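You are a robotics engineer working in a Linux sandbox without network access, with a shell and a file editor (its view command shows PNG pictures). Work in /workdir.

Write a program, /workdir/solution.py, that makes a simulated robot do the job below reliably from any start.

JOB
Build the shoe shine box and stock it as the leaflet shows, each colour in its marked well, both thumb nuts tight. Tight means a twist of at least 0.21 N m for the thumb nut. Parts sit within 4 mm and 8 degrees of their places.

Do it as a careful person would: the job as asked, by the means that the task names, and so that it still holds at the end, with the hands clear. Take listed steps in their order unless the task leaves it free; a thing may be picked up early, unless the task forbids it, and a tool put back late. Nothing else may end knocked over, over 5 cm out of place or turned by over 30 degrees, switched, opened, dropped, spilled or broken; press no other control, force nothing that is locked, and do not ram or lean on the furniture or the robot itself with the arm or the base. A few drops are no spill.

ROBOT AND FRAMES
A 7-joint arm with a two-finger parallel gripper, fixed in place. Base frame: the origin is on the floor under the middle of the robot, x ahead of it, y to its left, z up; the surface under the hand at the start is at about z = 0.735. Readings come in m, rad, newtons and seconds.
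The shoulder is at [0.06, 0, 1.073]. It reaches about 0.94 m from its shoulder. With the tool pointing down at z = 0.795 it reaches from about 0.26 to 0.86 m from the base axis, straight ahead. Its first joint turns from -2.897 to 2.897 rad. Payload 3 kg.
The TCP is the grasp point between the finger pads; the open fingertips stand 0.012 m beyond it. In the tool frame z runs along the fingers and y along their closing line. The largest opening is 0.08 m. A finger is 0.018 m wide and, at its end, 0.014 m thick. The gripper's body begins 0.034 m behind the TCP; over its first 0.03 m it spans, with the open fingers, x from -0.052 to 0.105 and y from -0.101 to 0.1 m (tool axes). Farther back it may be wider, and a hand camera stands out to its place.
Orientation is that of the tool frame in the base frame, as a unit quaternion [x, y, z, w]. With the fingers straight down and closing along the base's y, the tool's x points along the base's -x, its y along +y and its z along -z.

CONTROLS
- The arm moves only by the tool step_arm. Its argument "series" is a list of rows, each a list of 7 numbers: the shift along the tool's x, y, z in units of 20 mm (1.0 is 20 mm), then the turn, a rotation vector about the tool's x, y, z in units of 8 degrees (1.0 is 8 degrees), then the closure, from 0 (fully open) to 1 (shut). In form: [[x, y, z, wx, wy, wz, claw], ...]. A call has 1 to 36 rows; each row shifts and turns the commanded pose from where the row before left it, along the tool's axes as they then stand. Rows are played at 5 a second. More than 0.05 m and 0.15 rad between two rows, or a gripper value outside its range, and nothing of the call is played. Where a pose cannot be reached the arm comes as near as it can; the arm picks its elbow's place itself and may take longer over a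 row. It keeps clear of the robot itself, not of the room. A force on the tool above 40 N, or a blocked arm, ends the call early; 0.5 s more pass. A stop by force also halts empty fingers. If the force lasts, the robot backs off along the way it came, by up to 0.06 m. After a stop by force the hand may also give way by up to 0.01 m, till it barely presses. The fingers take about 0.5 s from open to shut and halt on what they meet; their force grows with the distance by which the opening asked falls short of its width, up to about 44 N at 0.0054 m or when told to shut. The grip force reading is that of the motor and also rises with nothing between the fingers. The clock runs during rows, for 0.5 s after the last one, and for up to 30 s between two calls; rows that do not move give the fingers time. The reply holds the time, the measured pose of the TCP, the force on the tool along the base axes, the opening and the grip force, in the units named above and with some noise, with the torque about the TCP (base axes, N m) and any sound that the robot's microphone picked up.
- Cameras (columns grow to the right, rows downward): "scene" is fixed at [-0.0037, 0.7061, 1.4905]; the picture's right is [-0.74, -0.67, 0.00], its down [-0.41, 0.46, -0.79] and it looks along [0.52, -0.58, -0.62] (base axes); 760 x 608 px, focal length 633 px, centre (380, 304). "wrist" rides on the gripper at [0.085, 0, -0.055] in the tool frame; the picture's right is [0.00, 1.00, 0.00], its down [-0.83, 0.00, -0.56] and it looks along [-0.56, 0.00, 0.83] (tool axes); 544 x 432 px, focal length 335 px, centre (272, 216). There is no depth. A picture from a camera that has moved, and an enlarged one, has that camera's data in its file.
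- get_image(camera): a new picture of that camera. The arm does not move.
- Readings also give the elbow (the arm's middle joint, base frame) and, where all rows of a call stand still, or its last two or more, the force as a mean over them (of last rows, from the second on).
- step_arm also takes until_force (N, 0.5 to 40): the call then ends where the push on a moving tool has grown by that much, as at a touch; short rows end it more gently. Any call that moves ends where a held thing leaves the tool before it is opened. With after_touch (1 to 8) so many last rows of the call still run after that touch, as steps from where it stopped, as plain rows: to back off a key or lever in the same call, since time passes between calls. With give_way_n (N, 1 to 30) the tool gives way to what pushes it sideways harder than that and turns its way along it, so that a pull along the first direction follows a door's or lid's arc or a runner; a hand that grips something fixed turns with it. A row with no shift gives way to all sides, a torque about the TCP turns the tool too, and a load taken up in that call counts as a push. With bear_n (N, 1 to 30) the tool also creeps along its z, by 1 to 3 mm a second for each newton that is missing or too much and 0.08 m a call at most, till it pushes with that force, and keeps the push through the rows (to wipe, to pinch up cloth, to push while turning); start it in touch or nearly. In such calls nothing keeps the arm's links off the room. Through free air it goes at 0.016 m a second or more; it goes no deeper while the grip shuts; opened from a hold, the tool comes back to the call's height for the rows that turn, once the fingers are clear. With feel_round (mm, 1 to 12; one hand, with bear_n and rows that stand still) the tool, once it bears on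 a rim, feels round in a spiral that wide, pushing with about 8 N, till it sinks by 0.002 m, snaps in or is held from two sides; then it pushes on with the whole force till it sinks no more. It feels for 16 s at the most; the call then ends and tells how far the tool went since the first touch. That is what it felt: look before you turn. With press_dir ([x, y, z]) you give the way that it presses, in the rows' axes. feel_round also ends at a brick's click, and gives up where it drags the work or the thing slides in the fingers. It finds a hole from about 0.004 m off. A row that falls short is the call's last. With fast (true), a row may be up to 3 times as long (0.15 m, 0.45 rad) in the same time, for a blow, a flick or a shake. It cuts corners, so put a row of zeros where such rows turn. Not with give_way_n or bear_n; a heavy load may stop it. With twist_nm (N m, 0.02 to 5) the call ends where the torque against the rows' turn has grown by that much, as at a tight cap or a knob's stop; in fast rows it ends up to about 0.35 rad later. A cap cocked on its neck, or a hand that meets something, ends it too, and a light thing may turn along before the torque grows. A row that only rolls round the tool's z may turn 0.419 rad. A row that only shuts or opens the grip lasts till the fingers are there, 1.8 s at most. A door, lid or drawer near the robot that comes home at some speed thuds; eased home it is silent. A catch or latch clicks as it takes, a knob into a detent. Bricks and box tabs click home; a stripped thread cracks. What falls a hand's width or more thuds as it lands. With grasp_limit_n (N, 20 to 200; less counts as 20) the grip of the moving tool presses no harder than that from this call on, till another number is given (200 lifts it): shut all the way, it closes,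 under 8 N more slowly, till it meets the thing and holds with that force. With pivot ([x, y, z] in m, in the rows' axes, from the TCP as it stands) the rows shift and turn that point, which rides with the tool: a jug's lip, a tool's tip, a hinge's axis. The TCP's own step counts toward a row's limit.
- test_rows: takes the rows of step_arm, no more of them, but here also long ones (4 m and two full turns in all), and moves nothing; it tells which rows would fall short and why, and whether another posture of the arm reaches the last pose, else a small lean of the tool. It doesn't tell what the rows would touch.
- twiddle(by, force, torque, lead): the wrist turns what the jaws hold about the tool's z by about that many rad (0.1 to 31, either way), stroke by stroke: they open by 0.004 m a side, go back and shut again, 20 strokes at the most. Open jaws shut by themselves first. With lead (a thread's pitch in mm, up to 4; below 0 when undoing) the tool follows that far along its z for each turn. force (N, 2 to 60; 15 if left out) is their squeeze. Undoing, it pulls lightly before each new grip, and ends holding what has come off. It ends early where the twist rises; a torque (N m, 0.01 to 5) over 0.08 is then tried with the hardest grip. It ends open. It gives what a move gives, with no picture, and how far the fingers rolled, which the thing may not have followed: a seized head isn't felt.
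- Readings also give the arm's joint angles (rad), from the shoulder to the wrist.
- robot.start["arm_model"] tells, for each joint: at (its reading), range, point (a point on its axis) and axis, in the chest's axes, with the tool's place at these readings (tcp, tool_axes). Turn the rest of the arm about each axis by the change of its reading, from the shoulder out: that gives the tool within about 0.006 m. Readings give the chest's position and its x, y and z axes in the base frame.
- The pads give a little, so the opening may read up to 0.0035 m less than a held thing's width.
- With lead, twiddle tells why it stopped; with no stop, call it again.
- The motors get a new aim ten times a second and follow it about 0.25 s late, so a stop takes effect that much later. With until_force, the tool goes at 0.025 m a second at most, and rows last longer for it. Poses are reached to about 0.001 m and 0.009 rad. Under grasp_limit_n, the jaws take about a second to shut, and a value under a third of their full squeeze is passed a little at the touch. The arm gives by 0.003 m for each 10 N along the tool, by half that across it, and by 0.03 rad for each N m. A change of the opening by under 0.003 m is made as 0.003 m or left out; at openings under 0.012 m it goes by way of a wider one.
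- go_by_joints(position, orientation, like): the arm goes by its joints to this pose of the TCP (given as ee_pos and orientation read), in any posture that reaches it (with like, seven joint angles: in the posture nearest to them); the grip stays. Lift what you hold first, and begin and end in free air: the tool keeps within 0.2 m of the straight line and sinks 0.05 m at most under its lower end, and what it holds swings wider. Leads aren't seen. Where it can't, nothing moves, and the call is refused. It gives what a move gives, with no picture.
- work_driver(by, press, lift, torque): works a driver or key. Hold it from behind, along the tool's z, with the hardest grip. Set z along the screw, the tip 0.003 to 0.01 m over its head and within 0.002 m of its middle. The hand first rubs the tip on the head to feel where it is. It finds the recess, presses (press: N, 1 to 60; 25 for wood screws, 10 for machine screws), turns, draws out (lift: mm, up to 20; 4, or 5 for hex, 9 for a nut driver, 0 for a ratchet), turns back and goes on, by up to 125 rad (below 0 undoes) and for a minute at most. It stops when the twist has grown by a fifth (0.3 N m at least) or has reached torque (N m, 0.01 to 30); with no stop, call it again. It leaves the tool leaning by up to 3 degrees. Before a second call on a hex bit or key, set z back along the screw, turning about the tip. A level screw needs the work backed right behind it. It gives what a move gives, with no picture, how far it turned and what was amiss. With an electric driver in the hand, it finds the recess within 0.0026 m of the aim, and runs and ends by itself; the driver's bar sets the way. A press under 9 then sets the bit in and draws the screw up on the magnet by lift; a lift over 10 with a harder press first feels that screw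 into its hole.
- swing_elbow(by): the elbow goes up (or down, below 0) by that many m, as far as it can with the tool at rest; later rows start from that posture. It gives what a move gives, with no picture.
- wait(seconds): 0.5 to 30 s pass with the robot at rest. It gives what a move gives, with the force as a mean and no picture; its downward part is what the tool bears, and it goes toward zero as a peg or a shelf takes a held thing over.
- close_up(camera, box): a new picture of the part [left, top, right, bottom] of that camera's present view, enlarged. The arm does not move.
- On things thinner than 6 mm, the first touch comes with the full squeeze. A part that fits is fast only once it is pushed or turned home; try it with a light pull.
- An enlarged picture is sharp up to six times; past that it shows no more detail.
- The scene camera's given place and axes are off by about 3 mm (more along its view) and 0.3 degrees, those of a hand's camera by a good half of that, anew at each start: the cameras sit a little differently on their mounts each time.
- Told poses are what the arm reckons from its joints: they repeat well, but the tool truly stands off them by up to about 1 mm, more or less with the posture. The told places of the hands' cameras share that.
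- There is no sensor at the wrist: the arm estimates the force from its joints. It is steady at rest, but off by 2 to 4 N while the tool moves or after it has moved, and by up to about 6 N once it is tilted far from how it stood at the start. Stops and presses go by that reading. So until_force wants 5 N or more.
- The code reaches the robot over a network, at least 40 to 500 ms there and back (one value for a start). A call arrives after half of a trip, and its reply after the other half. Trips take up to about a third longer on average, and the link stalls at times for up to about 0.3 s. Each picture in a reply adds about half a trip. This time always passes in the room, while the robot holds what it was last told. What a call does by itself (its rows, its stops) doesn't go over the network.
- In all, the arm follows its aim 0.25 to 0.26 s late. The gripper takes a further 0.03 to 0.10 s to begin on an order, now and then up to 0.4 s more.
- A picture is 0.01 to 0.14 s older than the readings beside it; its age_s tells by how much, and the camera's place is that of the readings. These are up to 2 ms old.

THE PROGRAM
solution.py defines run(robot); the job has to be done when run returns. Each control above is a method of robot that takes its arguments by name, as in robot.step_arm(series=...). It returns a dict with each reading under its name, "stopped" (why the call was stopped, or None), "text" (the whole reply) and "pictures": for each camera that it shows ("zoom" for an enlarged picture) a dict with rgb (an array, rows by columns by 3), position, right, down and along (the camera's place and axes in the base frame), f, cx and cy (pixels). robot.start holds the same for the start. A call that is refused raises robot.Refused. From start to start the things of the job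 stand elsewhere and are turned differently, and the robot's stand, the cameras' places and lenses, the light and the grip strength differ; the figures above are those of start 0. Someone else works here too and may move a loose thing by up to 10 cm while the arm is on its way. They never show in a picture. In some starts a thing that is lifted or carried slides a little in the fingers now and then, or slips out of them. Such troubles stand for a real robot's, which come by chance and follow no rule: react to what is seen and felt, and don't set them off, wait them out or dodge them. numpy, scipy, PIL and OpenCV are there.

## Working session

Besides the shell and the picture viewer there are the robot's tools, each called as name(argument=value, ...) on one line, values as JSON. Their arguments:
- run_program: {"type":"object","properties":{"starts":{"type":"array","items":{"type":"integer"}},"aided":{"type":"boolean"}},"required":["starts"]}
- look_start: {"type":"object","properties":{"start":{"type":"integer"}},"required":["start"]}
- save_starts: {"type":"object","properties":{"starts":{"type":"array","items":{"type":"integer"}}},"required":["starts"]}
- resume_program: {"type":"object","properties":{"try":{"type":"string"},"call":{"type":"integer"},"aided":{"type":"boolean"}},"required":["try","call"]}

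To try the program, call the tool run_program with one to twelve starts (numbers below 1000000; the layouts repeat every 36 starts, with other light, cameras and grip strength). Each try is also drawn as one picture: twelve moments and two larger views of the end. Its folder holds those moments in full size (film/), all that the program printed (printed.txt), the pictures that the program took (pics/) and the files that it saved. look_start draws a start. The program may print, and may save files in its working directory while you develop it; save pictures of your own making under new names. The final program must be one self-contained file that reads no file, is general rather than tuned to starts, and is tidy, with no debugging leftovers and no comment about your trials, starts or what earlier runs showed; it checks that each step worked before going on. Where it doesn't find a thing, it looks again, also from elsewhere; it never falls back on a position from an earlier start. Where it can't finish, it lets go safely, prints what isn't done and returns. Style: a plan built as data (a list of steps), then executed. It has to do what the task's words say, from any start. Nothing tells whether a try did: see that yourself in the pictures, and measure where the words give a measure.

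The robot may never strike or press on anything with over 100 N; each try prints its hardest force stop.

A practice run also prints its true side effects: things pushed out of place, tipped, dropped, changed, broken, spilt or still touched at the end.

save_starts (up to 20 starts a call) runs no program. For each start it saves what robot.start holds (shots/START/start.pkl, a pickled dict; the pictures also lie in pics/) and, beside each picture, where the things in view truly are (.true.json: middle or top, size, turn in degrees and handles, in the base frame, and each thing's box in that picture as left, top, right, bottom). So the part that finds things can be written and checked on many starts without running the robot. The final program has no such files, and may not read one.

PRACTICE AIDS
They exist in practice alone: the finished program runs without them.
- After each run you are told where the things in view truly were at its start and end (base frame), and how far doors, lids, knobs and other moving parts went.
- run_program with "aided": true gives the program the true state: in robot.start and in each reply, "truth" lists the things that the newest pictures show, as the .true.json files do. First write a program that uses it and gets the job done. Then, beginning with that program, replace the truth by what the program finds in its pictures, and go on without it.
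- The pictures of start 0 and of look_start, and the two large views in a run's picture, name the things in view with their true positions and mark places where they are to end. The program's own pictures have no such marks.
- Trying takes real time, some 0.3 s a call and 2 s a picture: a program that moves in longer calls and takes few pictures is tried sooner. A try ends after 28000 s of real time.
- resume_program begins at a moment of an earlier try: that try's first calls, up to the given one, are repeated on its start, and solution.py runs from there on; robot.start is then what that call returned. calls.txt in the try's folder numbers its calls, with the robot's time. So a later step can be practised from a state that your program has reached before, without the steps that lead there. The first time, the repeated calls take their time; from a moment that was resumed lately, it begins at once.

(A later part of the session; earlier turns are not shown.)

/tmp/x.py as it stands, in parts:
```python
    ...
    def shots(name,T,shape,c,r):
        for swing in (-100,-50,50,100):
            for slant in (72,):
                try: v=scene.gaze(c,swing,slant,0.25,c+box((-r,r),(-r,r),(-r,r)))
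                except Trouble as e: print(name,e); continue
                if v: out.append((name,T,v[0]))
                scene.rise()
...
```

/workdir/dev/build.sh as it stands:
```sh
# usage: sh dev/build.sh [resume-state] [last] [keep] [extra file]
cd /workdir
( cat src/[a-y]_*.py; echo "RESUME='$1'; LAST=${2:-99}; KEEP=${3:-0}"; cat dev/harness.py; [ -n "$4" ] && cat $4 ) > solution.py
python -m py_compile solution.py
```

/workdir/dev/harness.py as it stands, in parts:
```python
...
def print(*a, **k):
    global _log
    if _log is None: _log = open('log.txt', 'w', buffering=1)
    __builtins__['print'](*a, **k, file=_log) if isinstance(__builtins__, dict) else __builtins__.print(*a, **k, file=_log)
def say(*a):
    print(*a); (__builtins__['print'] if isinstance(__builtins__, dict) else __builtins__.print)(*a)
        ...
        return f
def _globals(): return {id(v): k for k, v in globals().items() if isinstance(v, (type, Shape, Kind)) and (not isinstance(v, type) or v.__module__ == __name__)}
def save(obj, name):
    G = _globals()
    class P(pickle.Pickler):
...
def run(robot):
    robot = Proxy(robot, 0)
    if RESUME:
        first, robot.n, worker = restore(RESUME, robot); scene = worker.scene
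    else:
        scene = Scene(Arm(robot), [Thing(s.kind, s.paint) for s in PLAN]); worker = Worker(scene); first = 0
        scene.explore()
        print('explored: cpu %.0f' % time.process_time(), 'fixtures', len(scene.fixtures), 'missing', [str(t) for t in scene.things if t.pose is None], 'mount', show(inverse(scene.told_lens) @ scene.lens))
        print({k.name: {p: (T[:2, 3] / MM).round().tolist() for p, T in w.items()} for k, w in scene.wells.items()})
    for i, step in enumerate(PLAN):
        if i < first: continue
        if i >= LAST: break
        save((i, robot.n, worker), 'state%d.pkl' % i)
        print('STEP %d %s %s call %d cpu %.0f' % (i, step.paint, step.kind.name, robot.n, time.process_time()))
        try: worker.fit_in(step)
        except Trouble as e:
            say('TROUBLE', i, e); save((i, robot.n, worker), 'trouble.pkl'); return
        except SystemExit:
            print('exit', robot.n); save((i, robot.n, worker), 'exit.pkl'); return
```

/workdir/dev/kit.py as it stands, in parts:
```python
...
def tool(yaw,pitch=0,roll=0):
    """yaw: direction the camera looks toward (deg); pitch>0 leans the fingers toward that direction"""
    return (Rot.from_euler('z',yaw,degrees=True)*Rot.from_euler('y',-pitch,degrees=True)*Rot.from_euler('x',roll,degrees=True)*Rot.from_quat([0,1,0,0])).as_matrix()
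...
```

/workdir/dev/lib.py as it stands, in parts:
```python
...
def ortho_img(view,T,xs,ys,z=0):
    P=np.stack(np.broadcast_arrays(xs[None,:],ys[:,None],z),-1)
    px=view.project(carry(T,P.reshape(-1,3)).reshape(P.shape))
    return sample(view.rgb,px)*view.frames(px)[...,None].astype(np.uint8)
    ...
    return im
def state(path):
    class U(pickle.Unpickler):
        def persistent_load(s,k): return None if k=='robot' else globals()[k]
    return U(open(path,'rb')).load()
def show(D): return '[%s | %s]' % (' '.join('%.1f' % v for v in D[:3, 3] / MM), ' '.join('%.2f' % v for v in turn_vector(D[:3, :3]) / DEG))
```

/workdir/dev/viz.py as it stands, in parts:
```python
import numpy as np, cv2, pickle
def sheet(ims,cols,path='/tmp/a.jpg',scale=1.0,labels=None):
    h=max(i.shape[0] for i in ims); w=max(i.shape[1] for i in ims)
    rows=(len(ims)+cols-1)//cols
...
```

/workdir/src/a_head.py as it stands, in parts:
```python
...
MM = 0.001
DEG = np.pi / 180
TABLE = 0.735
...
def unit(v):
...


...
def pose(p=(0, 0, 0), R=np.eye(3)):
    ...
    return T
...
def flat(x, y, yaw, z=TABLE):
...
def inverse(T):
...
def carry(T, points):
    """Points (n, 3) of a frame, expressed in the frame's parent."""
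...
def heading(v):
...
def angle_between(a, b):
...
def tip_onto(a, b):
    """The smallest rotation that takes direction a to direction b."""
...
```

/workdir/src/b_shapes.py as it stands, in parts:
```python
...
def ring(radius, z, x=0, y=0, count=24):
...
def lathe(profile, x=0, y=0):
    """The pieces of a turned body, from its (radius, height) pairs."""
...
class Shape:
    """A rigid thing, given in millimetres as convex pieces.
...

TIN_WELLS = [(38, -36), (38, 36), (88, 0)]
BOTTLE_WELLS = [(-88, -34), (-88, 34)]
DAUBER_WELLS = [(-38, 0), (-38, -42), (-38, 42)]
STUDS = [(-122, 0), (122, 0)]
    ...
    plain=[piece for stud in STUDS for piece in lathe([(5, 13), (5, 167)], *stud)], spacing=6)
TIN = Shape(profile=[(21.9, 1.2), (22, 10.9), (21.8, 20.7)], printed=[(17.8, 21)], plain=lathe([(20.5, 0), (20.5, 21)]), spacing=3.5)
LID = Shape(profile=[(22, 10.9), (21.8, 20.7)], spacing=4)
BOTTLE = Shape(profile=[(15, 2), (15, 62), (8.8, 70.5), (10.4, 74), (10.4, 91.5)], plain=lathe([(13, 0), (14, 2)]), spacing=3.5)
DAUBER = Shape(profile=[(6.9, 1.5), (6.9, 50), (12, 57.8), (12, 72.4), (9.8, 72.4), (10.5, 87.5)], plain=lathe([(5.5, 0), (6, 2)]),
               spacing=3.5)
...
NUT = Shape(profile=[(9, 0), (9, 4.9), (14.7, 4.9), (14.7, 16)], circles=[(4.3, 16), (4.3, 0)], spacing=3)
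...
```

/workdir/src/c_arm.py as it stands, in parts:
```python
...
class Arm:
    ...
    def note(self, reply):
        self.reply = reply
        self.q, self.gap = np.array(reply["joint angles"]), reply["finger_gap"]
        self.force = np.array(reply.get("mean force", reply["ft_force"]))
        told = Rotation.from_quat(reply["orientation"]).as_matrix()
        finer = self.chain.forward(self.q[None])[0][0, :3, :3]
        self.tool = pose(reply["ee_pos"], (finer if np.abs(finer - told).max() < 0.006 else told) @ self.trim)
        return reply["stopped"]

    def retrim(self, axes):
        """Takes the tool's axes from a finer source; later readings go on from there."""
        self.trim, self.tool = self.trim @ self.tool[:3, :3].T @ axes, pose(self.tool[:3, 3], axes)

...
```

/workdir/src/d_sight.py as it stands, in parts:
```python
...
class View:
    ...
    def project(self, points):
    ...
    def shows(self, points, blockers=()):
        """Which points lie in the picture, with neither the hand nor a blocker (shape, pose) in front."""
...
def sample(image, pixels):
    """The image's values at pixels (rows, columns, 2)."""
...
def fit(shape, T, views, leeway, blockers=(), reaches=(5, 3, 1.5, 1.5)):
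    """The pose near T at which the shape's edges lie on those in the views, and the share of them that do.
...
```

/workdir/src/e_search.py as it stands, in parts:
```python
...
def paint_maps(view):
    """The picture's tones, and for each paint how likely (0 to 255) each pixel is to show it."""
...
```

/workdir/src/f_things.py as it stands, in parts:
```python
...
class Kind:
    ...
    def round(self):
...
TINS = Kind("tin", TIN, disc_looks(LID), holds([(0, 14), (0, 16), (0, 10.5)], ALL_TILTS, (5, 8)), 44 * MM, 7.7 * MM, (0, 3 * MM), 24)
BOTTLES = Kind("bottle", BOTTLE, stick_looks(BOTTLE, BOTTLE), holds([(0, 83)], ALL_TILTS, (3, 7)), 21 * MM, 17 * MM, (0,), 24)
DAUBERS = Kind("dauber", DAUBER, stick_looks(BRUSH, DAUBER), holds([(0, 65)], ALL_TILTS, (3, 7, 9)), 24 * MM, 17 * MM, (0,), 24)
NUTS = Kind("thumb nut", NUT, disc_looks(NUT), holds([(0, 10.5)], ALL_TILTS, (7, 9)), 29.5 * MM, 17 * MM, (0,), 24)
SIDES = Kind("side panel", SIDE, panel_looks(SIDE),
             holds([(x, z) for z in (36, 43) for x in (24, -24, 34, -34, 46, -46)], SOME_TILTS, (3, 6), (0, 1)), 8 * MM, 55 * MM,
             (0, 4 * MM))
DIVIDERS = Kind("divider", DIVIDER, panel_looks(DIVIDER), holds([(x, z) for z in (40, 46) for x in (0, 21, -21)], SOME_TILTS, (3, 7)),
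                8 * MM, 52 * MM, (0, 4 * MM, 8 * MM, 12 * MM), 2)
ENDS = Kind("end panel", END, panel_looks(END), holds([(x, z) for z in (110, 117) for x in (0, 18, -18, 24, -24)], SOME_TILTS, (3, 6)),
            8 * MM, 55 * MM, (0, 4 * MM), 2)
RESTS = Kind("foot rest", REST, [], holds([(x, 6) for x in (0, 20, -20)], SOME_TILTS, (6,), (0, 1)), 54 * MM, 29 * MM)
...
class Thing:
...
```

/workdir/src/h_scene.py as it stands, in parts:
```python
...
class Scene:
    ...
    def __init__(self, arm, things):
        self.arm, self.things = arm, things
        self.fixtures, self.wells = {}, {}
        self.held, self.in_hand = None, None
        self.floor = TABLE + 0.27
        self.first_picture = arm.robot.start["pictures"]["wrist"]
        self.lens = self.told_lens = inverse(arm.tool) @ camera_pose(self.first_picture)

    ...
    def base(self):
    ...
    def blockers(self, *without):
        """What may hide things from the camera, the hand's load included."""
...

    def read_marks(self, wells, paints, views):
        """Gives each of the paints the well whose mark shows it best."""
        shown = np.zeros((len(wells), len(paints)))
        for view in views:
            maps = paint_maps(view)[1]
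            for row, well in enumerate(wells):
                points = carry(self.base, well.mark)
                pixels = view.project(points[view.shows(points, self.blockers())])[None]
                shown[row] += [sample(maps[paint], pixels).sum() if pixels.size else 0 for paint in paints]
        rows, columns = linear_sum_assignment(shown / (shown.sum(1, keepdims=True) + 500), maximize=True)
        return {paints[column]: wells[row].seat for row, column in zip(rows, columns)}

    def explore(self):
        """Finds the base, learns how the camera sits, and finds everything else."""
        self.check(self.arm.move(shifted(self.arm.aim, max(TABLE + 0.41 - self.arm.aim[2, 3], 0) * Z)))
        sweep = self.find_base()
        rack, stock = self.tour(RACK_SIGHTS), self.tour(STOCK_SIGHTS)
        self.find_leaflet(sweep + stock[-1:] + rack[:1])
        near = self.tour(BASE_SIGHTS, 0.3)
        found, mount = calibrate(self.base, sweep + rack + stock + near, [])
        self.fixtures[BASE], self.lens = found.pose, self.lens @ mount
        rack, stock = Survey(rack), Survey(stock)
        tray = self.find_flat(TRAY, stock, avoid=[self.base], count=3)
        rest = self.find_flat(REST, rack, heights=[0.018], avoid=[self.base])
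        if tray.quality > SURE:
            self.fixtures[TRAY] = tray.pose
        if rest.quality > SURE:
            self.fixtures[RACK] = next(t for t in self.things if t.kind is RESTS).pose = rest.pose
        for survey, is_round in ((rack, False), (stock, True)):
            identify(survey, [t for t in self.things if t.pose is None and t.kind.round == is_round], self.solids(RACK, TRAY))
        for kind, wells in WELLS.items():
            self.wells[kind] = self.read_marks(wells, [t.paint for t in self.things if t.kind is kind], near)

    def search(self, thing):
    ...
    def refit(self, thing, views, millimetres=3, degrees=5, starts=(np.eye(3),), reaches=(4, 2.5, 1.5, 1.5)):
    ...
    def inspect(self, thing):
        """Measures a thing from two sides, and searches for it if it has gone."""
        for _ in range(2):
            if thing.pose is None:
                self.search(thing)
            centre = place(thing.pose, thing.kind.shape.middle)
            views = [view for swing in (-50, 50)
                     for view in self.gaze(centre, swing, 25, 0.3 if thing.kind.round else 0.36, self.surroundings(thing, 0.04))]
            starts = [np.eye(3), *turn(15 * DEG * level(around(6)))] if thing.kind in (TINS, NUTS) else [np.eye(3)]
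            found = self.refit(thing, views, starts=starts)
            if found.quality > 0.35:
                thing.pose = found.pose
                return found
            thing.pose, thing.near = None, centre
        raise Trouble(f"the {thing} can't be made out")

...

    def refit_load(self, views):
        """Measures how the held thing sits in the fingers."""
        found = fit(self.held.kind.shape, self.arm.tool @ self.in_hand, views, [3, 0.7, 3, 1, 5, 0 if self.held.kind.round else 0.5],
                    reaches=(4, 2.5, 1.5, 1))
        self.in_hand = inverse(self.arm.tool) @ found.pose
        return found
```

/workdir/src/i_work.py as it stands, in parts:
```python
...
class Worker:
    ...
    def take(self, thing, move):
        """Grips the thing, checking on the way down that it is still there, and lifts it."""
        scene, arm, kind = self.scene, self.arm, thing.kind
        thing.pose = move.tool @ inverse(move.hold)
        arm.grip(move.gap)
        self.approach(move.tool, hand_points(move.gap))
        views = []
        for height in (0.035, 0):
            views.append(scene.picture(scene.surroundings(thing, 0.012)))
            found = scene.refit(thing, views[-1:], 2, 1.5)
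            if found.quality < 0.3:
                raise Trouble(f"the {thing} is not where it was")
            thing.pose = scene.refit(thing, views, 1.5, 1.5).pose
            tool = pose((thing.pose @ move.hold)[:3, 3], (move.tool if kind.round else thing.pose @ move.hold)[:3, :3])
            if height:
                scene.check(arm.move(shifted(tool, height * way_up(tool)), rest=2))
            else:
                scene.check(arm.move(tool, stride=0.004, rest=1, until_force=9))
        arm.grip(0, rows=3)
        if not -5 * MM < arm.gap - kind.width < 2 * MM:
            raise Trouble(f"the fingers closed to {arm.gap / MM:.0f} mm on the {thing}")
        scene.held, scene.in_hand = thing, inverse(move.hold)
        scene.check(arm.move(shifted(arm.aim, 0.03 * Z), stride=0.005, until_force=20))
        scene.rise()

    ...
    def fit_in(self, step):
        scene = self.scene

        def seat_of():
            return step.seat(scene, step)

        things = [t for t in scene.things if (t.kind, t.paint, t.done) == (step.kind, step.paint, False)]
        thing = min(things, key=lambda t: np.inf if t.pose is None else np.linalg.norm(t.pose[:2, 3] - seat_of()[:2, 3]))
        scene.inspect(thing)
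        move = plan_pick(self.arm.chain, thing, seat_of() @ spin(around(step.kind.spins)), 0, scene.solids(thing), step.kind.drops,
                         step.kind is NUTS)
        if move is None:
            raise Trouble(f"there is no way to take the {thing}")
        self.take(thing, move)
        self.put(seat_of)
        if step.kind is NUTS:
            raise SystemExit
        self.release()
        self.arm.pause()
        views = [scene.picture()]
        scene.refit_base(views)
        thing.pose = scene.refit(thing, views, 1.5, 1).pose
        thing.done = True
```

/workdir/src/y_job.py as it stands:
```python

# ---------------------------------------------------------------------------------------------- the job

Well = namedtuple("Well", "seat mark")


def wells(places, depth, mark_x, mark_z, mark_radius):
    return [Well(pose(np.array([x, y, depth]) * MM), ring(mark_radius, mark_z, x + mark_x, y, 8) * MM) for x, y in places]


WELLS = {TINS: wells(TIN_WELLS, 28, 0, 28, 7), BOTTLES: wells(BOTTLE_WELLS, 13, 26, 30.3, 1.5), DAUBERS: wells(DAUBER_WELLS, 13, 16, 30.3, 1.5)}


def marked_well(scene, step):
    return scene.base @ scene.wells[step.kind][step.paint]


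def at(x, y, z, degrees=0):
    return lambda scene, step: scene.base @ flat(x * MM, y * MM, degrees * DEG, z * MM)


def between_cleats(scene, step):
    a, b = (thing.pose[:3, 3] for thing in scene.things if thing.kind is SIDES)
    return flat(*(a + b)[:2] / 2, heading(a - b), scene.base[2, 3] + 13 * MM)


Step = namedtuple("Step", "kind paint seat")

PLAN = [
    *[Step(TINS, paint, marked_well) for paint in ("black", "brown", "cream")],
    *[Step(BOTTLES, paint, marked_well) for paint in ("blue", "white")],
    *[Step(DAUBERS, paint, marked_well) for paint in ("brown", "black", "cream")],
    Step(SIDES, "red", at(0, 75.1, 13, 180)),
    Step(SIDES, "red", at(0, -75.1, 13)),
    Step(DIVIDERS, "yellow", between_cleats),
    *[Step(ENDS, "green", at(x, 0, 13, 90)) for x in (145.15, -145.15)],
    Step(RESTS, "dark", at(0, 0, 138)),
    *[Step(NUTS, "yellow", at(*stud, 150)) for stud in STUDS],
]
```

```bash
cd /workdir && cat > /tmp/s.py <<'E'
import sys; sys.path.insert(0,'/workdir/dev')
from lib import *
out=state('/workdir/runs/015_start0/shots.pkl')
ims=[]
SH={'tin':TIN,'bottle':BOTTLE,'dauber':DAUBER,'nut':NUT}
for g in range(9):
    grp=out[4*g:4*g+4]; n,T,_=grp[0]; S=SH.get(n.split()[-1])
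    if S is not None:
        f=fit(S,T,[o[2] for o in grp],[3,3,3,2,2,0]); T=f.pose; print(n,round(f.quality,2),(T[2,3]-TABLE)*1e3,show(T)[-18:])
    v=grp[[2,1,2,0,1,2,2,2,1][g]][2]
    e=unit((v.eye-T[:3,3])*(1,1,0)); F=pose(T[:3,3],np.transpose([np.cross(Z,e),Z,e]))
    h=(S.high[2] if S is not None else .02); s=max(h+.012,.056)/500
    xs=np.arange(-250,250)*s; ys=h/2+np.arange(250,-250,-1)*s
    im=ortho_img(v,F,xs,ys); im=np.clip(255*(im/255.)**0.6,0,255).astype(np.uint8)
    for r,z in (S.profile if S is not None else [(.004,.017),(.004,0)]):
        for sg in (1,-1): cv2.circle(im,(int(250+sg*r/s),int(250-(z-h/2)/s)),2,(0,255,0),-1)
    ims.append(im)
sheet([ims[i] for i in (0,1,2,3,4,5,6,8)],4,scale=.9)
E
python /tmp/s.py
```

```text
black tin 0.78 8.406726350394965 -0.38 0.00 -89.72]
cream tin 0.74 8.496975789682114 -0.14 -0.27 -0.00]
blue bottle 0.63 8.59360697851297  -0.21 0.03 -0.00]
white bottle 0.65 8.228734466644516 | -0.34 0.03 0.00]
brown dauber 0.56 8.557487280690722  -0.24 0.12 -0.00]
cream dauber 0.58 0.7055106090704255  -0.16 0.03 -0.00]
yellow thumb nut 0.59 1.8038290988029448 10.03 4.09 136.07]
yellow thumb nut 0.8 8.35331043727139 -0.28 -0.05 -0.00]
```

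View /tmp/a.jpg

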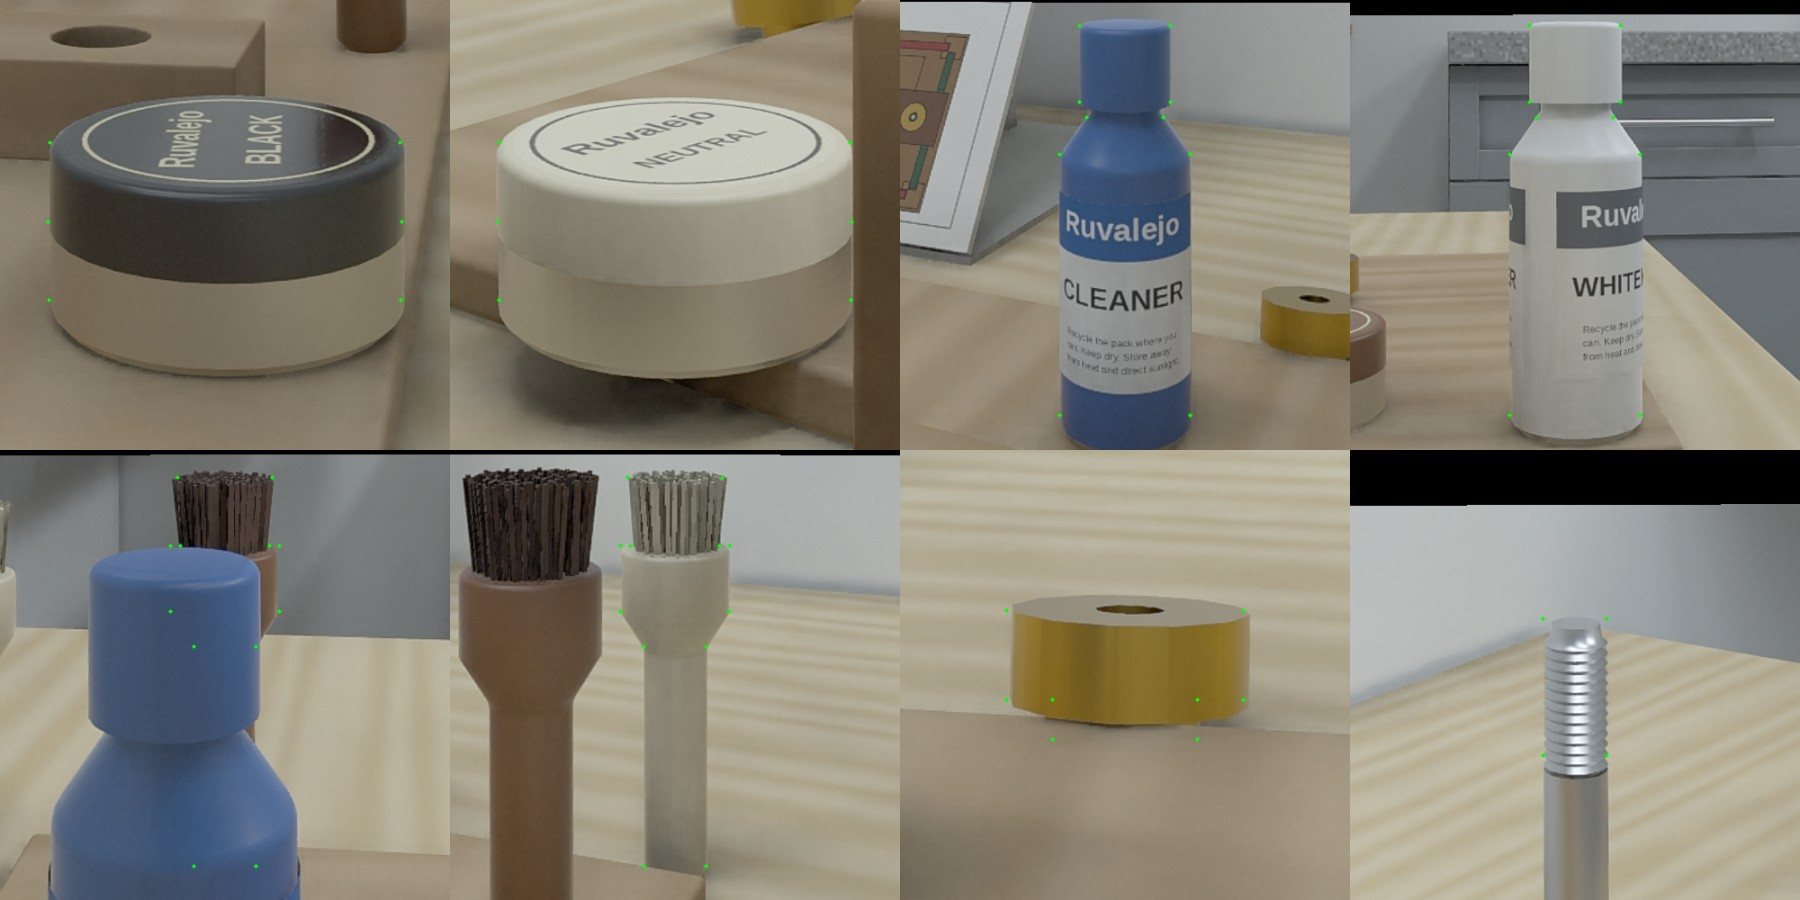

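```bash
cd /workdir && cat > /tmp/s.py <<'E'
import sys; sys.path.insert(0,'/workdir/dev')
from lib import *
out=state('/workdir/runs/015_start0/shots.pkl')
def mk(p): return Shape(profile=[(p[0],p[1]),(22,p[2]),(p[3],p[4])],printed=[(p[5],21)],plain=lathe([(20.5, 0), (20.5, 21)]),spacing=3.5)
def sc(p):
    S=mk(p); return np.mean([fit(S,out[4*g][1],[o[2] for o in out[4*g:4*g+4]],[3,3,3,1,1,0],reaches=(2,1,.7)).quality for g in (0,1)])
p=[21.9,1.2,10.9,21.5,20.3,17.8]; b=sc(p); print(sc([21.9,1.2,10.9,21.8,20.7,17.8]),b)
for st in (.4,.2,.1):
    for i in range(6):
        for d in (st,-st):
            q=list(p); q[i]+=d; s=sc(q)
            if s>b: p,b=q,s
    print(np.round(p,2),b)
S=Shape(profile=[(4,135),(4,165.5)],circles=[(3,166.5)],spacing=2)
g=out[32:]; T=g[0][1]@pose(-.15*Z); f=fit(S,T,[o[2] for o in g],[2,2,2,0,0,0],reaches=(2,1,.7)); print(show(inverse(T)@f.pose),f.quality)
E
python /tmp/s.py
```

```text
0.7526681699106118 0.7366407612718415
[21.9  1.2 10.9 21.9 20.3 17.8] 0.7714742760467657
[21.9  1.2 10.9 21.9 20.3 17.8] 0.7714742760467657
[21.9  1.1 10.8 22.  20.4 17.8] 0.7762158031172263
[0.1 -0.1 0.1 | -0.00 -0.00 -0.00] 0.5783329704599328
```

```bash
cd /workdir && python - <<'E'
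s=open('src/b_shapes.py').read()
s=s.replace("TIN = Shape(profile=[(21.9, 1.2), (22, 10.9), (21.8, 20.7)]","TIN = Shape(profile=[(21.9, 1.2), (22, 10.9), (21.9, 20.4)]")
s=s.replace("TIN_WELLS = [(38, -36), (38, 36), (88, 0)]","TIN_WELLS = [(88, 0), (38, 36), (38, -36)]")
s=s.replace("BOTTLE_WELLS = [(-88, -34), (-88, 34)]","BOTTLE_WELLS = [(-88, 34), (-88, -34)]")
s=s.replace("DAUBER_WELLS = [(-38, 0), (-38, -42), (-38, 42)]","DAUBER_WELLS = [(-38, 0), (-38, 42), (-38, -42)]")
open('src/b_shapes.py','w').write(s)

s=open('src/h_scene.py').read()
a=s.index("    def read_marks("); b=s.index("    def explore(")
s=s[:a]+'''    def read_marks(self, steps, views):
        """Notes for each of the steps, all of one kind, the paint that its well is marked with."""
        paints = [thing.paint for thing in self.things if thing.kind is steps[0].kind]
        shown = np.zeros((len(steps), len(paints)))
        for view in views:
            maps = paint_maps(view)[1]
            for row, step in enumerate(steps):
                points = carry(self.base, step.mark)
                pixels = view.project(points[view.shows(points, self.blockers())])[None]
                shown[row] += [sample(maps[paint], pixels).sum() if pixels.size else 0 for paint in paints]
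        for row, column in zip(*linear_sum_assignment(shown / (shown.sum(1, keepdims=True) + 500), maximize=True)):
            self.marks[steps[row]] = paints[column]

'''+s[b:]
s=s.replace("self.fixtures, self.wells = {}, {}","self.fixtures, self.marks = {}, {}")
s=s.replace("def explore(self):","def explore(self, plan):")
s=s.replace('''        for kind, wells in WELLS.items():
            self.wells[kind] = self.read_marks(wells, [t.paint for t in self.things if t.kind is kind], near)
''','''        for kind in dict.fromkeys(step.kind for step in plan if step.mark is not None):
            self.read_marks([step for step in plan if step.kind is kind], near)
''')
s=s.replace('''            if found.quality > 0.35:
                thing.pose = found.pose
''','''            if found.quality > 0.35:
                thing.pose = found.pose
                if angle_between(thing.pose[:3, 2], Z) < 3 * DEG:
                    thing.pose = self.refit(thing, views, 1, 0, [thing.pose[:3, :3].T @ tip_onto(thing.pose[:3, 2], Z) @ thing.pose[:3, :3]]).pose
''')
a=s.index("    def refit_load(")
s=s[:a]+'''    def refit_load(self, views):
        """Measures how the held thing sits in the fingers, taking it to have swung only if that fits clearly better."""
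        kind, T = self.held.kind, self.arm.tool @ self.in_hand
        steady, swung = (fit(kind.shape, T, views, [3, 0.7, 3, 0.3, pitch, 0 if kind.round else 0.3], reaches=(reach, 2.5, 1.5, 1))
                         for pitch, reach in ((0.3, 3), (5, 5)))
        found = swung if swung.quality > steady.quality + 0.05 else steady
        self.in_hand = inverse(self.arm.tool) @ found.pose
        return found
'''
open('src/h_scene.py','w').write(s)

s=open('src/i_work.py').read()
s=s.replace("return step.seat(scene, step)","return step.seat(scene)")
s=s.replace("(step.kind, step.paint, False)]","(step.kind, scene.marks.get(step, t.paint), False)]")
s=s.replace("1.5, 1.5).pose","1.5, 0.3 if kind.round else 1).pose")
open('src/i_work.py','w').write(s)

open('src/y_job.py','w').write('''

# ---------------------------------------------------------------------------------------------- the job

@dataclass(eq=False)
class Step:
    """One part to put in: its kind, its seat as a function of the scene, and the spot that shows which paint goes there."""
    name: str
    kind: Kind
    seat: object
    mark: np.ndarray = None


def at(x, y, z, degrees=0):
    return lambda scene: scene.base @ flat(x * MM, y * MM, degrees * DEG, z * MM)


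def between_cleats(scene):
    a, b = (thing.pose[:3, 3] for thing in scene.things if thing.kind is SIDES)
    return flat(*(a + b)[:2] / 2, heading(a - b), scene.base[2, 3] + 13 * MM)


def dot(x, y, z, radius):
    return ring(radius, z, x, y, 8) * MM


STOCK = {TINS: ["black", "brown", "cream"], BOTTLES: ["blue", "white"], DAUBERS: ["black", "brown", "cream"], SIDES: ["red"] * 2,
         DIVIDERS: ["yellow"], ENDS: ["green"] * 2, RESTS: ["wooden"], NUTS: ["yellow"] * 2}

PLAN = [
    *[Step("a tin into its well", TINS, at(x, y, 28), dot(x, y, 28, 7)) for x, y in TIN_WELLS],
    *[Step("a bottle into its well", BOTTLES, at(x, y, 13), dot(x + 26, y, 30.3, 1.5)) for x, y in BOTTLE_WELLS],
    *[Step("a dauber into its well", DAUBERS, at(x, y, 13), dot(x + 16, y, 30.3, 1.5)) for x, y in DAUBER_WELLS],
    Step("the far side panel, cleats inward", SIDES, at(0, 75.1, 13, 180)),
    Step("the near side panel, cleats inward", SIDES, at(0, -75.1, 13)),
    Step("the divider between the cleats", DIVIDERS, between_cleats),
    *[Step("an end panel into its slots", ENDS, at(x, 0, 13, 90)) for x in (145.15, -145.15)],
    Step("the foot rest onto the studs", RESTS, at(0, 0, 138)),
    *[Step("a thumb nut tight on its stud", NUTS, at(x, y, 150)) for x, y in STUDS],
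]
''')
s=open('dev/harness.py').read()
s=s.replace("[Thing(s.kind, s.paint) for s in PLAN]","[Thing(k, p) for k, ps in STOCK.items() for p in ps]").replace("scene.explore()","scene.explore(PLAN)")
s=s.replace("print({k.name: {p: (T[:2, 3] / MM).round().tolist() for p, T in w.items()} for k, w in scene.wells.items()})","print(list(scene.marks.values()))")
s=s.replace("(i, step.paint, step.kind.name,","(i, scene.marks.get(step, ''), step.kind.name,")
s=s.replace("def _globals(): return {id(v): k for","for _i, _s in enumerate(PLAN): globals()['STEP%d' % _i] = _s\ndef _globals(): return {id(v): k for").replace("(type, Shape, Kind)","(type, Shape, Kind, Step)").replace("_s\ndef _globals","_s\ndel _s\ndef _globals")
s=s.replace("say('TROUBLE', i, e)","say('TROUBLE', i, e, 'call', robot.n)")
open('dev/harness.py','w').write(s)
s=open('dev/lib.py').read()
s=s.replace("def state(path):","for _i, _s in enumerate(PLAN): globals()['STEP%d' % _i] = _s\ndef state(path):")
open('dev/lib.py','w').write(s)
E
sh dev/build.sh "" 99 0
```

```text
(no output)
```

run_program(starts=[0,2,3])

```text
start 0: the program ran to its end; ended at 340 s after 214 calls; force stops 0; side effects: shine bottle blue is still touched; picture: runs/016_start0/film.png
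truly, at the start (base frame, m): shine box base middle [0.553, 0.07, 0.818], turned -81.0 degrees; green end panel middle [0.473, 0.499, 0.805], turned 0.0 degrees; red side panel middle [0.553, 0.342, 0.769], turned 0.0 degrees; green end panel middle [0.631, 0.5, 0.805], turned 0.0 degrees; red side panel middle [0.553, 0.297, 0.769], turned 0.0 degrees; yellow divider middle [0.552, 0.382, 0.769], turned 0.0 degrees; foot rest middle [0.552, 0.442, 0.762], turned 0.0 degrees; black polish tin middle [0.481, -0.368, 0.753], turned 7.0 degrees; black dauber middle [0.359, -0.284, 0.787], turned 125.0 degrees; brown polish tin middle [0.438, -0.172, 0.753], turned -136.0 degrees; brown dauber middle [0.622, -0.374, 0.787], turned -113.0 degrees; cream polish tin middle [0.588, -0.143, 0.753], turned -94.0 degrees; cream dauber middle [0.683, -0.379, 0.779], turned 68.0 degrees; blue bottle middle [0.616, -0.269, 0.789], turned -69.0 degrees; white bottle middle [0.372, -0.155, 0.789], turned -127.0 degrees; thumb nut middle [0.681, -0.296, 0.744], turned 151.0 degrees
truly, at the end (base frame, m): shine box base middle [0.553, 0.07, 0.818], turned -81.0 degrees; green end panel middle [0.473, 0.499, 0.805], turned 0.0 degrees; red side panel middle [0.553, 0.342, 0.769], turned 0.0 degrees; green end panel middle [0.631, 0.5, 0.805], turned 0.0 degrees; red side panel middle [0.553, 0.297, 0.769], turned 0.0 degrees; yellow divider middle [0.552, 0.382, 0.769], turned 0.0 degrees; foot rest middle [0.552, 0.442, 0.762], turned 0.0 degrees; black polish tin middle [0.567, -0.017, 0.773], turned 106.0 degrees; black dauber middle [0.359, -0.284, 0.787], turned 125.0 degrees; brown polish tin middle [0.594, 0.038, 0.773], turned -128.0 degrees; brown dauber middle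 [0.622, -0.374, 0.787], turned -113.0 degrees; cream polish tin middle [0.524, 0.027, 0.773], turned 171.0 degrees; cream dauber middle [0.683, -0.379, 0.779], turned 68.0 degrees; blue bottle middle [0.572, 0.161, 0.795], turned -60.0 degrees; white bottle middle [0.372, -0.155, 0.789], turned -127.0 degrees; thumb nut middle [0.681, -0.296, 0.744], turned 151.0 degrees
TROUBLE 3 the blue bottle stops 9 mm over its seat call 214

start 2: the program ran to its end; ended at 336 s after 213 calls; force stops 0; side effects: shine bottle blue is still touched; picture: runs/016_start2/film.png
truly, at the start (base frame, m): shine box base middle [0.507, 0.344, 0.818], turned -45.0 degrees; green end panel middle [0.134, 0.621, 0.805], turned 48.0 degrees; red side panel middle [0.304, 0.572, 0.769], turned 48.0 degrees; green end panel middle [0.241, 0.737, 0.805], turned 48.0 degrees; red side panel middle [0.373, 0.511, 0.761], turned -133.0 degrees; yellow divider middle [0.275, 0.6, 0.769], turned 48.0 degrees; foot rest middle [0.231, 0.64, 0.762], turned 48.0 degrees; black polish tin middle [0.851, 0.073, 0.752], turned 33.0 degrees; black dauber middle [0.757, 0.221, 0.787], turned 27.0 degrees; brown polish tin middle [0.801, 0.26, 0.753], turned 179.0 degrees; brown dauber middle [0.631, 0.193, 0.787], turned -145.0 degrees; cream polish tin middle [0.623, 0.042, 0.753], turned 65.0 degrees; cream dauber middle [0.869, 0.132, 0.787], turned 123.0 degrees; blue bottle middle [0.705, 0.109, 0.789], turned -21.0 degrees; white bottle middle [0.727, -0.017, 0.789], turned 83.0 degrees; thumb nut middle [0.772, 0.118, 0.751], turned 67.0 degrees
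truly, at the end (base frame, m): shine box base middle [0.507, 0.344, 0.818], turned -45.0 degrees; green end panel middle [0.134, 0.621, 0.805], turned 48.0 degrees; red side panel middle [0.304, 0.572, 0.769], turned 48.0 degrees; green end panel middle [0.241, 0.737, 0.805], turned 48.0 degrees; red side panel middle [0.373, 0.511, 0.761], turned -133.0 degrees; yellow divider middle [0.275, 0.6, 0.769], turned 48.0 degrees; foot rest middle [0.231, 0.64, 0.762], turned 48.0 degrees; black polish tin middle [0.568, 0.282, 0.773], turned -70.0 degrees; black dauber middle [0.757, 0.221, 0.787], turned 27.0 degrees; brown polish tin middle [0.559, 0.342, 0.773], turned -135.0 degrees; cream polish tin middle [0.508, 0.293, 0.773], turned 95.0 degrees; cream dauber middle [0.869, 0.132, 0.787], turned 123.0 degrees; blue bottle middle [0.469, 0.431, 0.795], turned -21.0 degrees; thumb nut middle [0.772, 0.118, 0.751], turned 67.0 degrees; thumb nut middle [0.742, 0.297, 0.751], turned -9.0 degrees; shine box leaflet middle [0.705, 0.594, 0.868], turned -46.0 degrees
TROUBLE 3 the blue bottle stops 30 mm over its seat call 213

start 3: the program ran to its end; ended at 352 s after 233 calls; force stops 0; side effects: none; picture: runs/016_start3/film.png
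truly, at the start (base frame, m): shine box base middle [0.509, 0.385, 0.818], turned -42.0 degrees; green end panel middle [0.153, 0.633, 0.805], turned 43.0 degrees; red side panel middle [0.318, 0.57, 0.769], turned 43.0 degrees; green end panel middle [0.27, 0.74, 0.805], turned 43.0 degrees; red side panel middle [0.349, 0.537, 0.769], turned 43.0 degrees; yellow divider middle [0.291, 0.6, 0.769], turned 43.0 degrees; foot rest middle [0.251, 0.644, 0.762], turned 43.0 degrees; black polish tin middle [0.798, 0.052, 0.753], turned 132.0 degrees; black dauber middle [0.732, 0.286, 0.787], turned 88.0 degrees; brown polish tin middle [0.592, 0.063, 0.753], turned 73.0 degrees; brown dauber middle [0.863, 0.087, 0.779], turned 66.0 degrees; cream polish tin middle [0.682, 0.079, 0.753], turned -166.0 degrees; cream dauber middle [0.87, 0.144, 0.787], turned -164.0 degrees; blue bottle middle [0.568, 0.153, 0.789], turned 102.0 degrees; white bottle middle [0.825, 0.194, 0.789], turned -55.0 degrees; thumb nut middle [0.665, 0.232, 0.751], turned -143.0 degrees
truly, at the end (base frame, m): shine box base middle [0.509, 0.385, 0.818], turned -42.0 degrees; green end panel middle [0.153, 0.633, 0.805], turned 43.0 degrees; red side panel middle [0.318, 0.57, 0.769], turned 43.0 degrees; green end panel middle [0.27, 0.74, 0.805], turned 43.0 degrees; red side panel middle [0.349, 0.537, 0.769], turned 43.0 degrees; yellow divider middle [0.291, 0.6, 0.769], turned 43.0 degrees; foot rest middle [0.251, 0.644, 0.762], turned 43.0 degrees; black polish tin middle [0.575, 0.326, 0.773], turned 165.0 degrees; black dauber middle [0.732, 0.286, 0.787], turned 88.0 degrees; brown polish tin middle [0.562, 0.387, 0.773], turned 167.0 degrees; brown dauber middle [0.863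, 0.087, 0.779], turned 66.0 degrees; cream polish tin middle [0.514, 0.333, 0.773], turned -132.0 degrees; cream dauber middle [0.87, 0.144, 0.787], turned -164.0 degrees; blue bottle middle [0.466, 0.468, 0.795], turned 105.0 degrees; white bottle middle [0.825, 0.194, 0.789], turned -55.0 degrees; polish board middle [0.725, 0.138, 0.747], turned -45.0 degrees
TROUBLE 4 the white bottle is not where it was call 233
```

```bash
cd /workdir && sed -i 's/view.shows(points, self.blockers())\]/view.shows(points, self.blockers(BASE))]/' src/h_scene.py; for k in 0 2 3; do head -2 runs/016_start$k/log.txt; sed -n '/STEP 3/,$p' runs/016_start$k/log.txt | cut -c1-150; done
```

```text
explored: cpu 43 fixtures 4 missing [] mount [1.0 -2.0 -1.6 | -0.03 -0.09 -0.16]
['black', 'brown', 'cream', 'blue', 'white', 'black', 'brown', 'cream']
STEP 3 blue bottle call 176 cpu 59
   #182 refit blue bottle q0.67 n278 [-0.1 0.1 0.3 | 0.06 0.04 0.00] tilt 0
   #182 refit blue bottle q0.67 n278 [-0.1 -0.0 -0.0 | -0.03 0.08 -0.00] tilt 0
   #182 take cost 0.1 gap 35 hold [-0.0 0.0 86.0 | 0.00 -0.00 0.00] tool z [-0.  0. -1.]
   #186 refit blue bottle q0.65 n137 [0.1 0.0 -0.8 | -0.03 -0.09 0.00] tilt 0
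   #186 refit blue bottle q0.65 n137 [0.1 0.0 -0.8 | -0.02 -0.08 -0.00] tilt 0
   #188 refit blue bottle q0.60 n145 [0.1 0.0 0.1 | 0.04 -0.11 -0.00] tilt 0
   #188 refit blue bottle q0.63 n282 [0.0 0.0 0.1 | 0.02 -0.07 0.00] tilt 0
   #192 gap 19.8
   #194 load q0.59 n111 [0.0 -0.2 0.8 | -0.24 -0.20 -0.00]
   #197 base q0.80 n641 [0.3 -0.4 0.1 | -0.06 0.03 -0.03]
   #197 load q0.62 n111 [0.1 0.0 0.0 | -0.01 -0.05 0.00]
   #199 base q0.81 n470 [0.0 0.2 -0.2 | -0.14 -0.07 -0.02]
   #199 load q0.61 n111 [-0.2 -0.0 0.1 | 0.02 0.05 0.00]
   #205 settled [-0.7 -0.4 0.1 | -0.05 -0.10 -0.31] aim [-0.4 -0.5 0.0 | -0.13 -0.09 -0.03]
   #206 base q0.81 n430 [0.0 -0.2 0.2 | -0.03 -0.06 -0.02]
   #206 load q0.63 n110 [-0.0 0.1 0.1 | 0.00 -0.00 0.00]
   #212 settled [-0.0 0.1 -0.1 | -0.09 0.00 -0.33] aim [0.5 -0.4 0.2 | -0.09 -0.24 -0.06]
   #214 step_arm: stopped in row 3: the force on the tool changed by as much as was asked; the commanded pose now lies on the row's line, as far along
TROUBLE 3 the blue bottle stops 9 mm over its seat call 214
explored: cpu 42 fixtures 4 missing [] mount [-0.9 -1.8 -2.6 | -0.14 -0.01 0.01]
['black', 'brown', 'cream', 'blue', 'white', 'black', 'brown', 'cream']
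STEP 3 blue bottle call 176 cpu 58
   #182 refit blue bottle q0.66 n280 [-0.1 -0.1 0.1 | 0.02 -0.00 0.00] tilt 0
   #182 refit blue bottle q0.66 n280 [-0.1 0.0 -0.0 | 0.05 0.15 0.00] tilt 0
   #182 take cost 0.1 gap 35 hold [-0.0 0.0 86.0 | 0.00 -0.00 0.00] tool z [-0. -0. -1.]
   #186 refit blue bottle q0.64 n137 [0.2 0.0 -0.5 | -0.05 -0.13 -0.00] tilt 0
   #186 refit blue bottle q0.65 n137 [0.2 0.0 -0.6 | -0.04 -0.10 0.00] tilt 0
   #188 refit blue bottle q0.59 n145 [-0.0 0.1 -0.2 | 0.05 0.07 -0.00] tilt 0
   #188 refit blue bottle q0.62 n282 [0.0 0.1 -0.2 | 0.01 0.05 -0.00] tilt 0
   #192 gap 20.0
   #194 load q0.59 n111 [0.1 -0.1 0.7 | -0.16 -0.14 -0.00]
   #197 base q0.75 n648 [0.2 -0.0 0.4 | 0.02 0.05 0.01]
   #197 load q0.60 n111 [0.1 0.0 0.1 | -0.02 -0.12 -0.00]
   #199 base q0.77 n493 [-0.0 0.1 -0.2 | -0.15 -0.12 -0.06]
   #199 load q0.59 n111 [-0.2 0.1 0.1 | 0.12 0.12 0.00]
   #205 settled [0.1 0.2 0.3 | 0.26 0.13 0.28] aim [0.1 0.5 0.2 | 0.25 -0.05 -0.17]
   #206 base q0.79 n448 [0.0 -0.2 -0.1 | -0.07 -0.05 -0.00]
   #206 load q0.62 n111 [-0.0 0.0 -0.1 | 0.00 0.08 -0.00]
   #212 settled [-0.0 -0.4 0.3 | -0.02 -0.05 0.10] aim [-0.3 -0.5 0.3 | 0.02 0.02 0.06]
   #213 step_arm: stopped in row 22: the force on the tool changed by as much as was asked; the commanded pose now lies on the row's line, as far alon
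TROUBLE 3 the blue bottle stops 30 mm over its seat call 213
explored: cpu 44 fixtures 4 missing [] mount [0.4 -2.2 -1.0 | -0.20 0.05 0.05]
['black', 'brown', 'cream', 'blue', 'white', 'black', 'brown', 'cream']
STEP 3 blue bottle call 180 cpu 62
   #186 refit blue bottle q0.61 n279 [0.5 -0.2 0.3 | -0.06 -0.21 0.00] tilt 0
   #186 refit blue bottle q0.60 n279 [-0.1 0.0 -0.0 | 0.05 0.12 0.00] tilt 0
   #186 take cost 0.1 gap 35 hold [-0.0 0.0 86.0 | 0.00 -0.00 0.00] tool z [-0. -0. -1.]
   #190 refit blue bottle q0.62 n137 [0.0 -0.0 -0.4 | -0.10 -0.15 -0.00] tilt 0
   #190 refit blue bottle q0.62 n137 [0.0 -0.0 -0.4 | -0.09 -0.13 -0.00] tilt 0
   #192 refit blue bottle q0.58 n145 [-0.2 0.3 0.1 | 0.08 0.05 0.00] tilt 0
   #192 refit blue bottle q0.60 n282 [-0.0 0.1 -0.0 | 0.04 0.04 0.00] tilt 0
   #196 gap 19.9
   #198 load q0.58 n111 [0.1 0.8 0.4 | 0.68 0.00 0.00]
   #201 base q0.69 n650 [0.1 -0.6 0.0 | 0.04 0.03 -0.01]
   #201 load q0.54 n109 [-0.1 0.1 0.2 | 0.14 -0.17 -0.00]
   #203 base q0.73 n475 [0.2 0.0 0.1 | -0.17 -0.06 -0.03]
   #203 load q0.55 n109 [-0.4 0.1 0.1 | 0.10 0.18 0.00]
   #209 settled [-0.8 -0.4 0.1 | -0.04 -0.21 0.17] aim [-0.6 -0.5 -0.4 | -0.19 -0.13 -0.02]
   #210 base q0.74 n448 [0.0 0.1 0.0 | -0.08 -0.05 0.00]
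   #210 load q0.57 n109 [-0.1 -0.0 0.1 | 0.00 0.11 -0.00]
   #216 settled [0.2 -0.4 0.3 | -0.27 -0.01 0.00] aim [-0.1 -0.3 -0.2 | -0.03 0.01 0.05]
   #218 release at [-85.2 36.7 12.6 | 0.21 0.20 59.90] force [-0.3 -0.8 -1.1]
   #223 base q0.70 n546 [-0.2 0.0 -0.1 | 0.06 0.07 0.01]
   #223 refit blue bottle q0.25 n97 [-3.4 -0.1 0.1 | -1.66 0.39 0.01] tilt 3
STEP 4 white bottle call 223 cpu 64
   #229 refit white bottle q0.68 n158 [-0.3 0.0 -0.4 | -0.05 0.29 -0.00] tilt 0
   #229 refit white bottle q0.68 n158 [-0.3 0.1 -0.0 | 0.06 0.23 0.00] tilt 0
   #229 take cost 0.3 gap 35 hold [-0.5 0.0 86.0 | 0.00 -10.00 0.00] tool z [ 0.17  0.04 -0.98]
   #233 refit white bottle q0.00 n0 [0.0 0.0 0.0 | 0.00 0.00 0.00] tilt 0
TROUBLE 4 the white bottle is not where it was call 233
```

```bash
cd /workdir && python - <<'E'
s=open('src/c_arm.py').read()
s=s.replace('''        self.tool = pose(reply["ee_pos"], (finer if np.abs(finer - told).max() < 0.006 else told) @ self.trim)
''','''        self.read_axes = finer if np.abs(finer - told).max() < 0.006 else told
        self.tool = pose(reply["ee_pos"], self.read_axes @ self.trim)
''')
s=s.replace("self.trim @ self.tool[:3, :3].T @ axes,","self.read_axes.T @ axes,")
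open('src/c_arm.py','w').write(s)
E
sh dev/build.sh "" 99 0
```

```text
(no output)
```

run_program(starts=[0,3])

```text
start 0: the program ran to its end; ended at 565 s after 390 calls; force stops 0; side effects: shine dauber black is still touched; picture: runs/017_start0/film.png
truly, at the start (base frame, m): shine box base middle [0.553, 0.07, 0.818], turned -81.0 degrees; green end panel middle [0.473, 0.499, 0.805], turned 0.0 degrees; red side panel middle [0.553, 0.342, 0.769], turned 0.0 degrees; green end panel middle [0.631, 0.5, 0.805], turned 0.0 degrees; red side panel middle [0.553, 0.297, 0.769], turned 0.0 degrees; yellow divider middle [0.552, 0.382, 0.769], turned 0.0 degrees; foot rest middle [0.552, 0.442, 0.762], turned 0.0 degrees; black polish tin middle [0.481, -0.368, 0.753], turned 7.0 degrees; black dauber middle [0.359, -0.284, 0.787], turned 125.0 degrees; brown polish tin middle [0.438, -0.172, 0.753], turned -136.0 degrees; brown dauber middle [0.622, -0.374, 0.787], turned -113.0 degrees; cream polish tin middle [0.588, -0.143, 0.753], turned -94.0 degrees; cream dauber middle [0.683, -0.379, 0.779], turned 68.0 degrees; blue bottle middle [0.616, -0.269, 0.789], turned -69.0 degrees; white bottle middle [0.372, -0.155, 0.789], turned -127.0 degrees; thumb nut middle [0.681, -0.296, 0.744], turned 151.0 degrees
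truly, at the end (base frame, m): shine box base middle [0.553, 0.07, 0.818], turned -81.0 degrees; green end panel middle [0.473, 0.499, 0.805], turned 0.0 degrees; red side panel middle [0.553, 0.342, 0.769], turned 0.0 degrees; green end panel middle [0.631, 0.5, 0.805], turned 0.0 degrees; red side panel middle [0.553, 0.297, 0.769], turned 0.0 degrees; yellow divider middle [0.552, 0.382, 0.769], turned 0.0 degrees; foot rest middle [0.552, 0.442, 0.762], turned 0.0 degrees; black polish tin middle [0.524, 0.026, 0.773], turned 45.0 degrees; black dauber middle [0.506, 0.101, 0.793], turned -136.0 degrees; brown polish tin middle [0.594, 0.039, 0.773], turned -142.0 degrees; brown dauber middle [0.546, 0.108, 0.793], turned 16.0 degrees; cream polish tin middle [0.567, -0.017, 0.773], turned -129.0 degrees; cream dauber middle [0.589, 0.114, 0.793], turned 62.0 degrees; blue bottle middle [0.506, 0.151, 0.795], turned -119.0 degrees; white bottle middle [0.573, 0.162, 0.795], turned -88.0 degrees; thumb nut middle [0.448, -0.29, 0.751], turned 61.0 degrees
TROUBLE 7 the black dauber stops 4 mm over its seat call 390

start 3: the program ran to its end; ended at 472 s after 327 calls; force stops 0; side effects: shine dauber cream is still touched; picture: runs/017_start3/film.png
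truly, at the start (base frame, m): shine box base middle [0.509, 0.385, 0.818], turned -42.0 degrees; green end panel middle [0.153, 0.633, 0.805], turned 43.0 degrees; red side panel middle [0.318, 0.57, 0.769], turned 43.0 degrees; green end panel middle [0.27, 0.74, 0.805], turned 43.0 degrees; red side panel middle [0.349, 0.537, 0.769], turned 43.0 degrees; yellow divider middle [0.291, 0.6, 0.769], turned 43.0 degrees; foot rest middle [0.251, 0.644, 0.762], turned 43.0 degrees; black polish tin middle [0.798, 0.052, 0.753], turned 132.0 degrees; black dauber middle [0.732, 0.286, 0.787], turned 88.0 degrees; brown polish tin middle [0.592, 0.063, 0.753], turned 73.0 degrees; brown dauber middle [0.863, 0.087, 0.779], turned 66.0 degrees; cream polish tin middle [0.682, 0.079, 0.753], turned -166.0 degrees; cream dauber middle [0.87, 0.144, 0.787], turned -164.0 degrees; blue bottle middle [0.568, 0.153, 0.789], turned 102.0 degrees; white bottle middle [0.825, 0.194, 0.789], turned -55.0 degrees; thumb nut middle [0.665, 0.232, 0.751], turned -143.0 degrees
truly, at the end (base frame, m): shine box base middle [0.509, 0.385, 0.818], turned -42.0 degrees; green end panel middle [0.153, 0.633, 0.805], turned 43.0 degrees; red side panel middle [0.318, 0.57, 0.769], turned 43.0 degrees; green end panel middle [0.27, 0.74, 0.805], turned 43.0 degrees; red side panel middle [0.349, 0.537, 0.769], turned 43.0 degrees; yellow divider middle [0.291, 0.6, 0.769], turned 43.0 degrees; foot rest middle [0.251, 0.644, 0.762], turned 43.0 degrees; black polish tin middle [0.514, 0.333, 0.773], turned 106.0 degrees; brown polish tin middle [0.562, 0.386, 0.773], turned 167.0 degrees; brown dauber middle [0.481, 0.409, 0.793], turned 145.0 degrees; cream polish tin middle [0.575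, 0.327, 0.773], turned -73.0 degrees; cream dauber middle [0.877, 0.145, 1.067], turned -164.0 degrees; blue bottle middle [0.421, 0.417, 0.795], turned 45.0 degrees; white bottle middle [0.466, 0.469, 0.795], turned -157.0 degrees; polish board middle [0.725, 0.138, 0.747], turned -45.0 degrees
TROUBLE 6 go_by_joints was refused: it found no way there; nothing moved call 327
```

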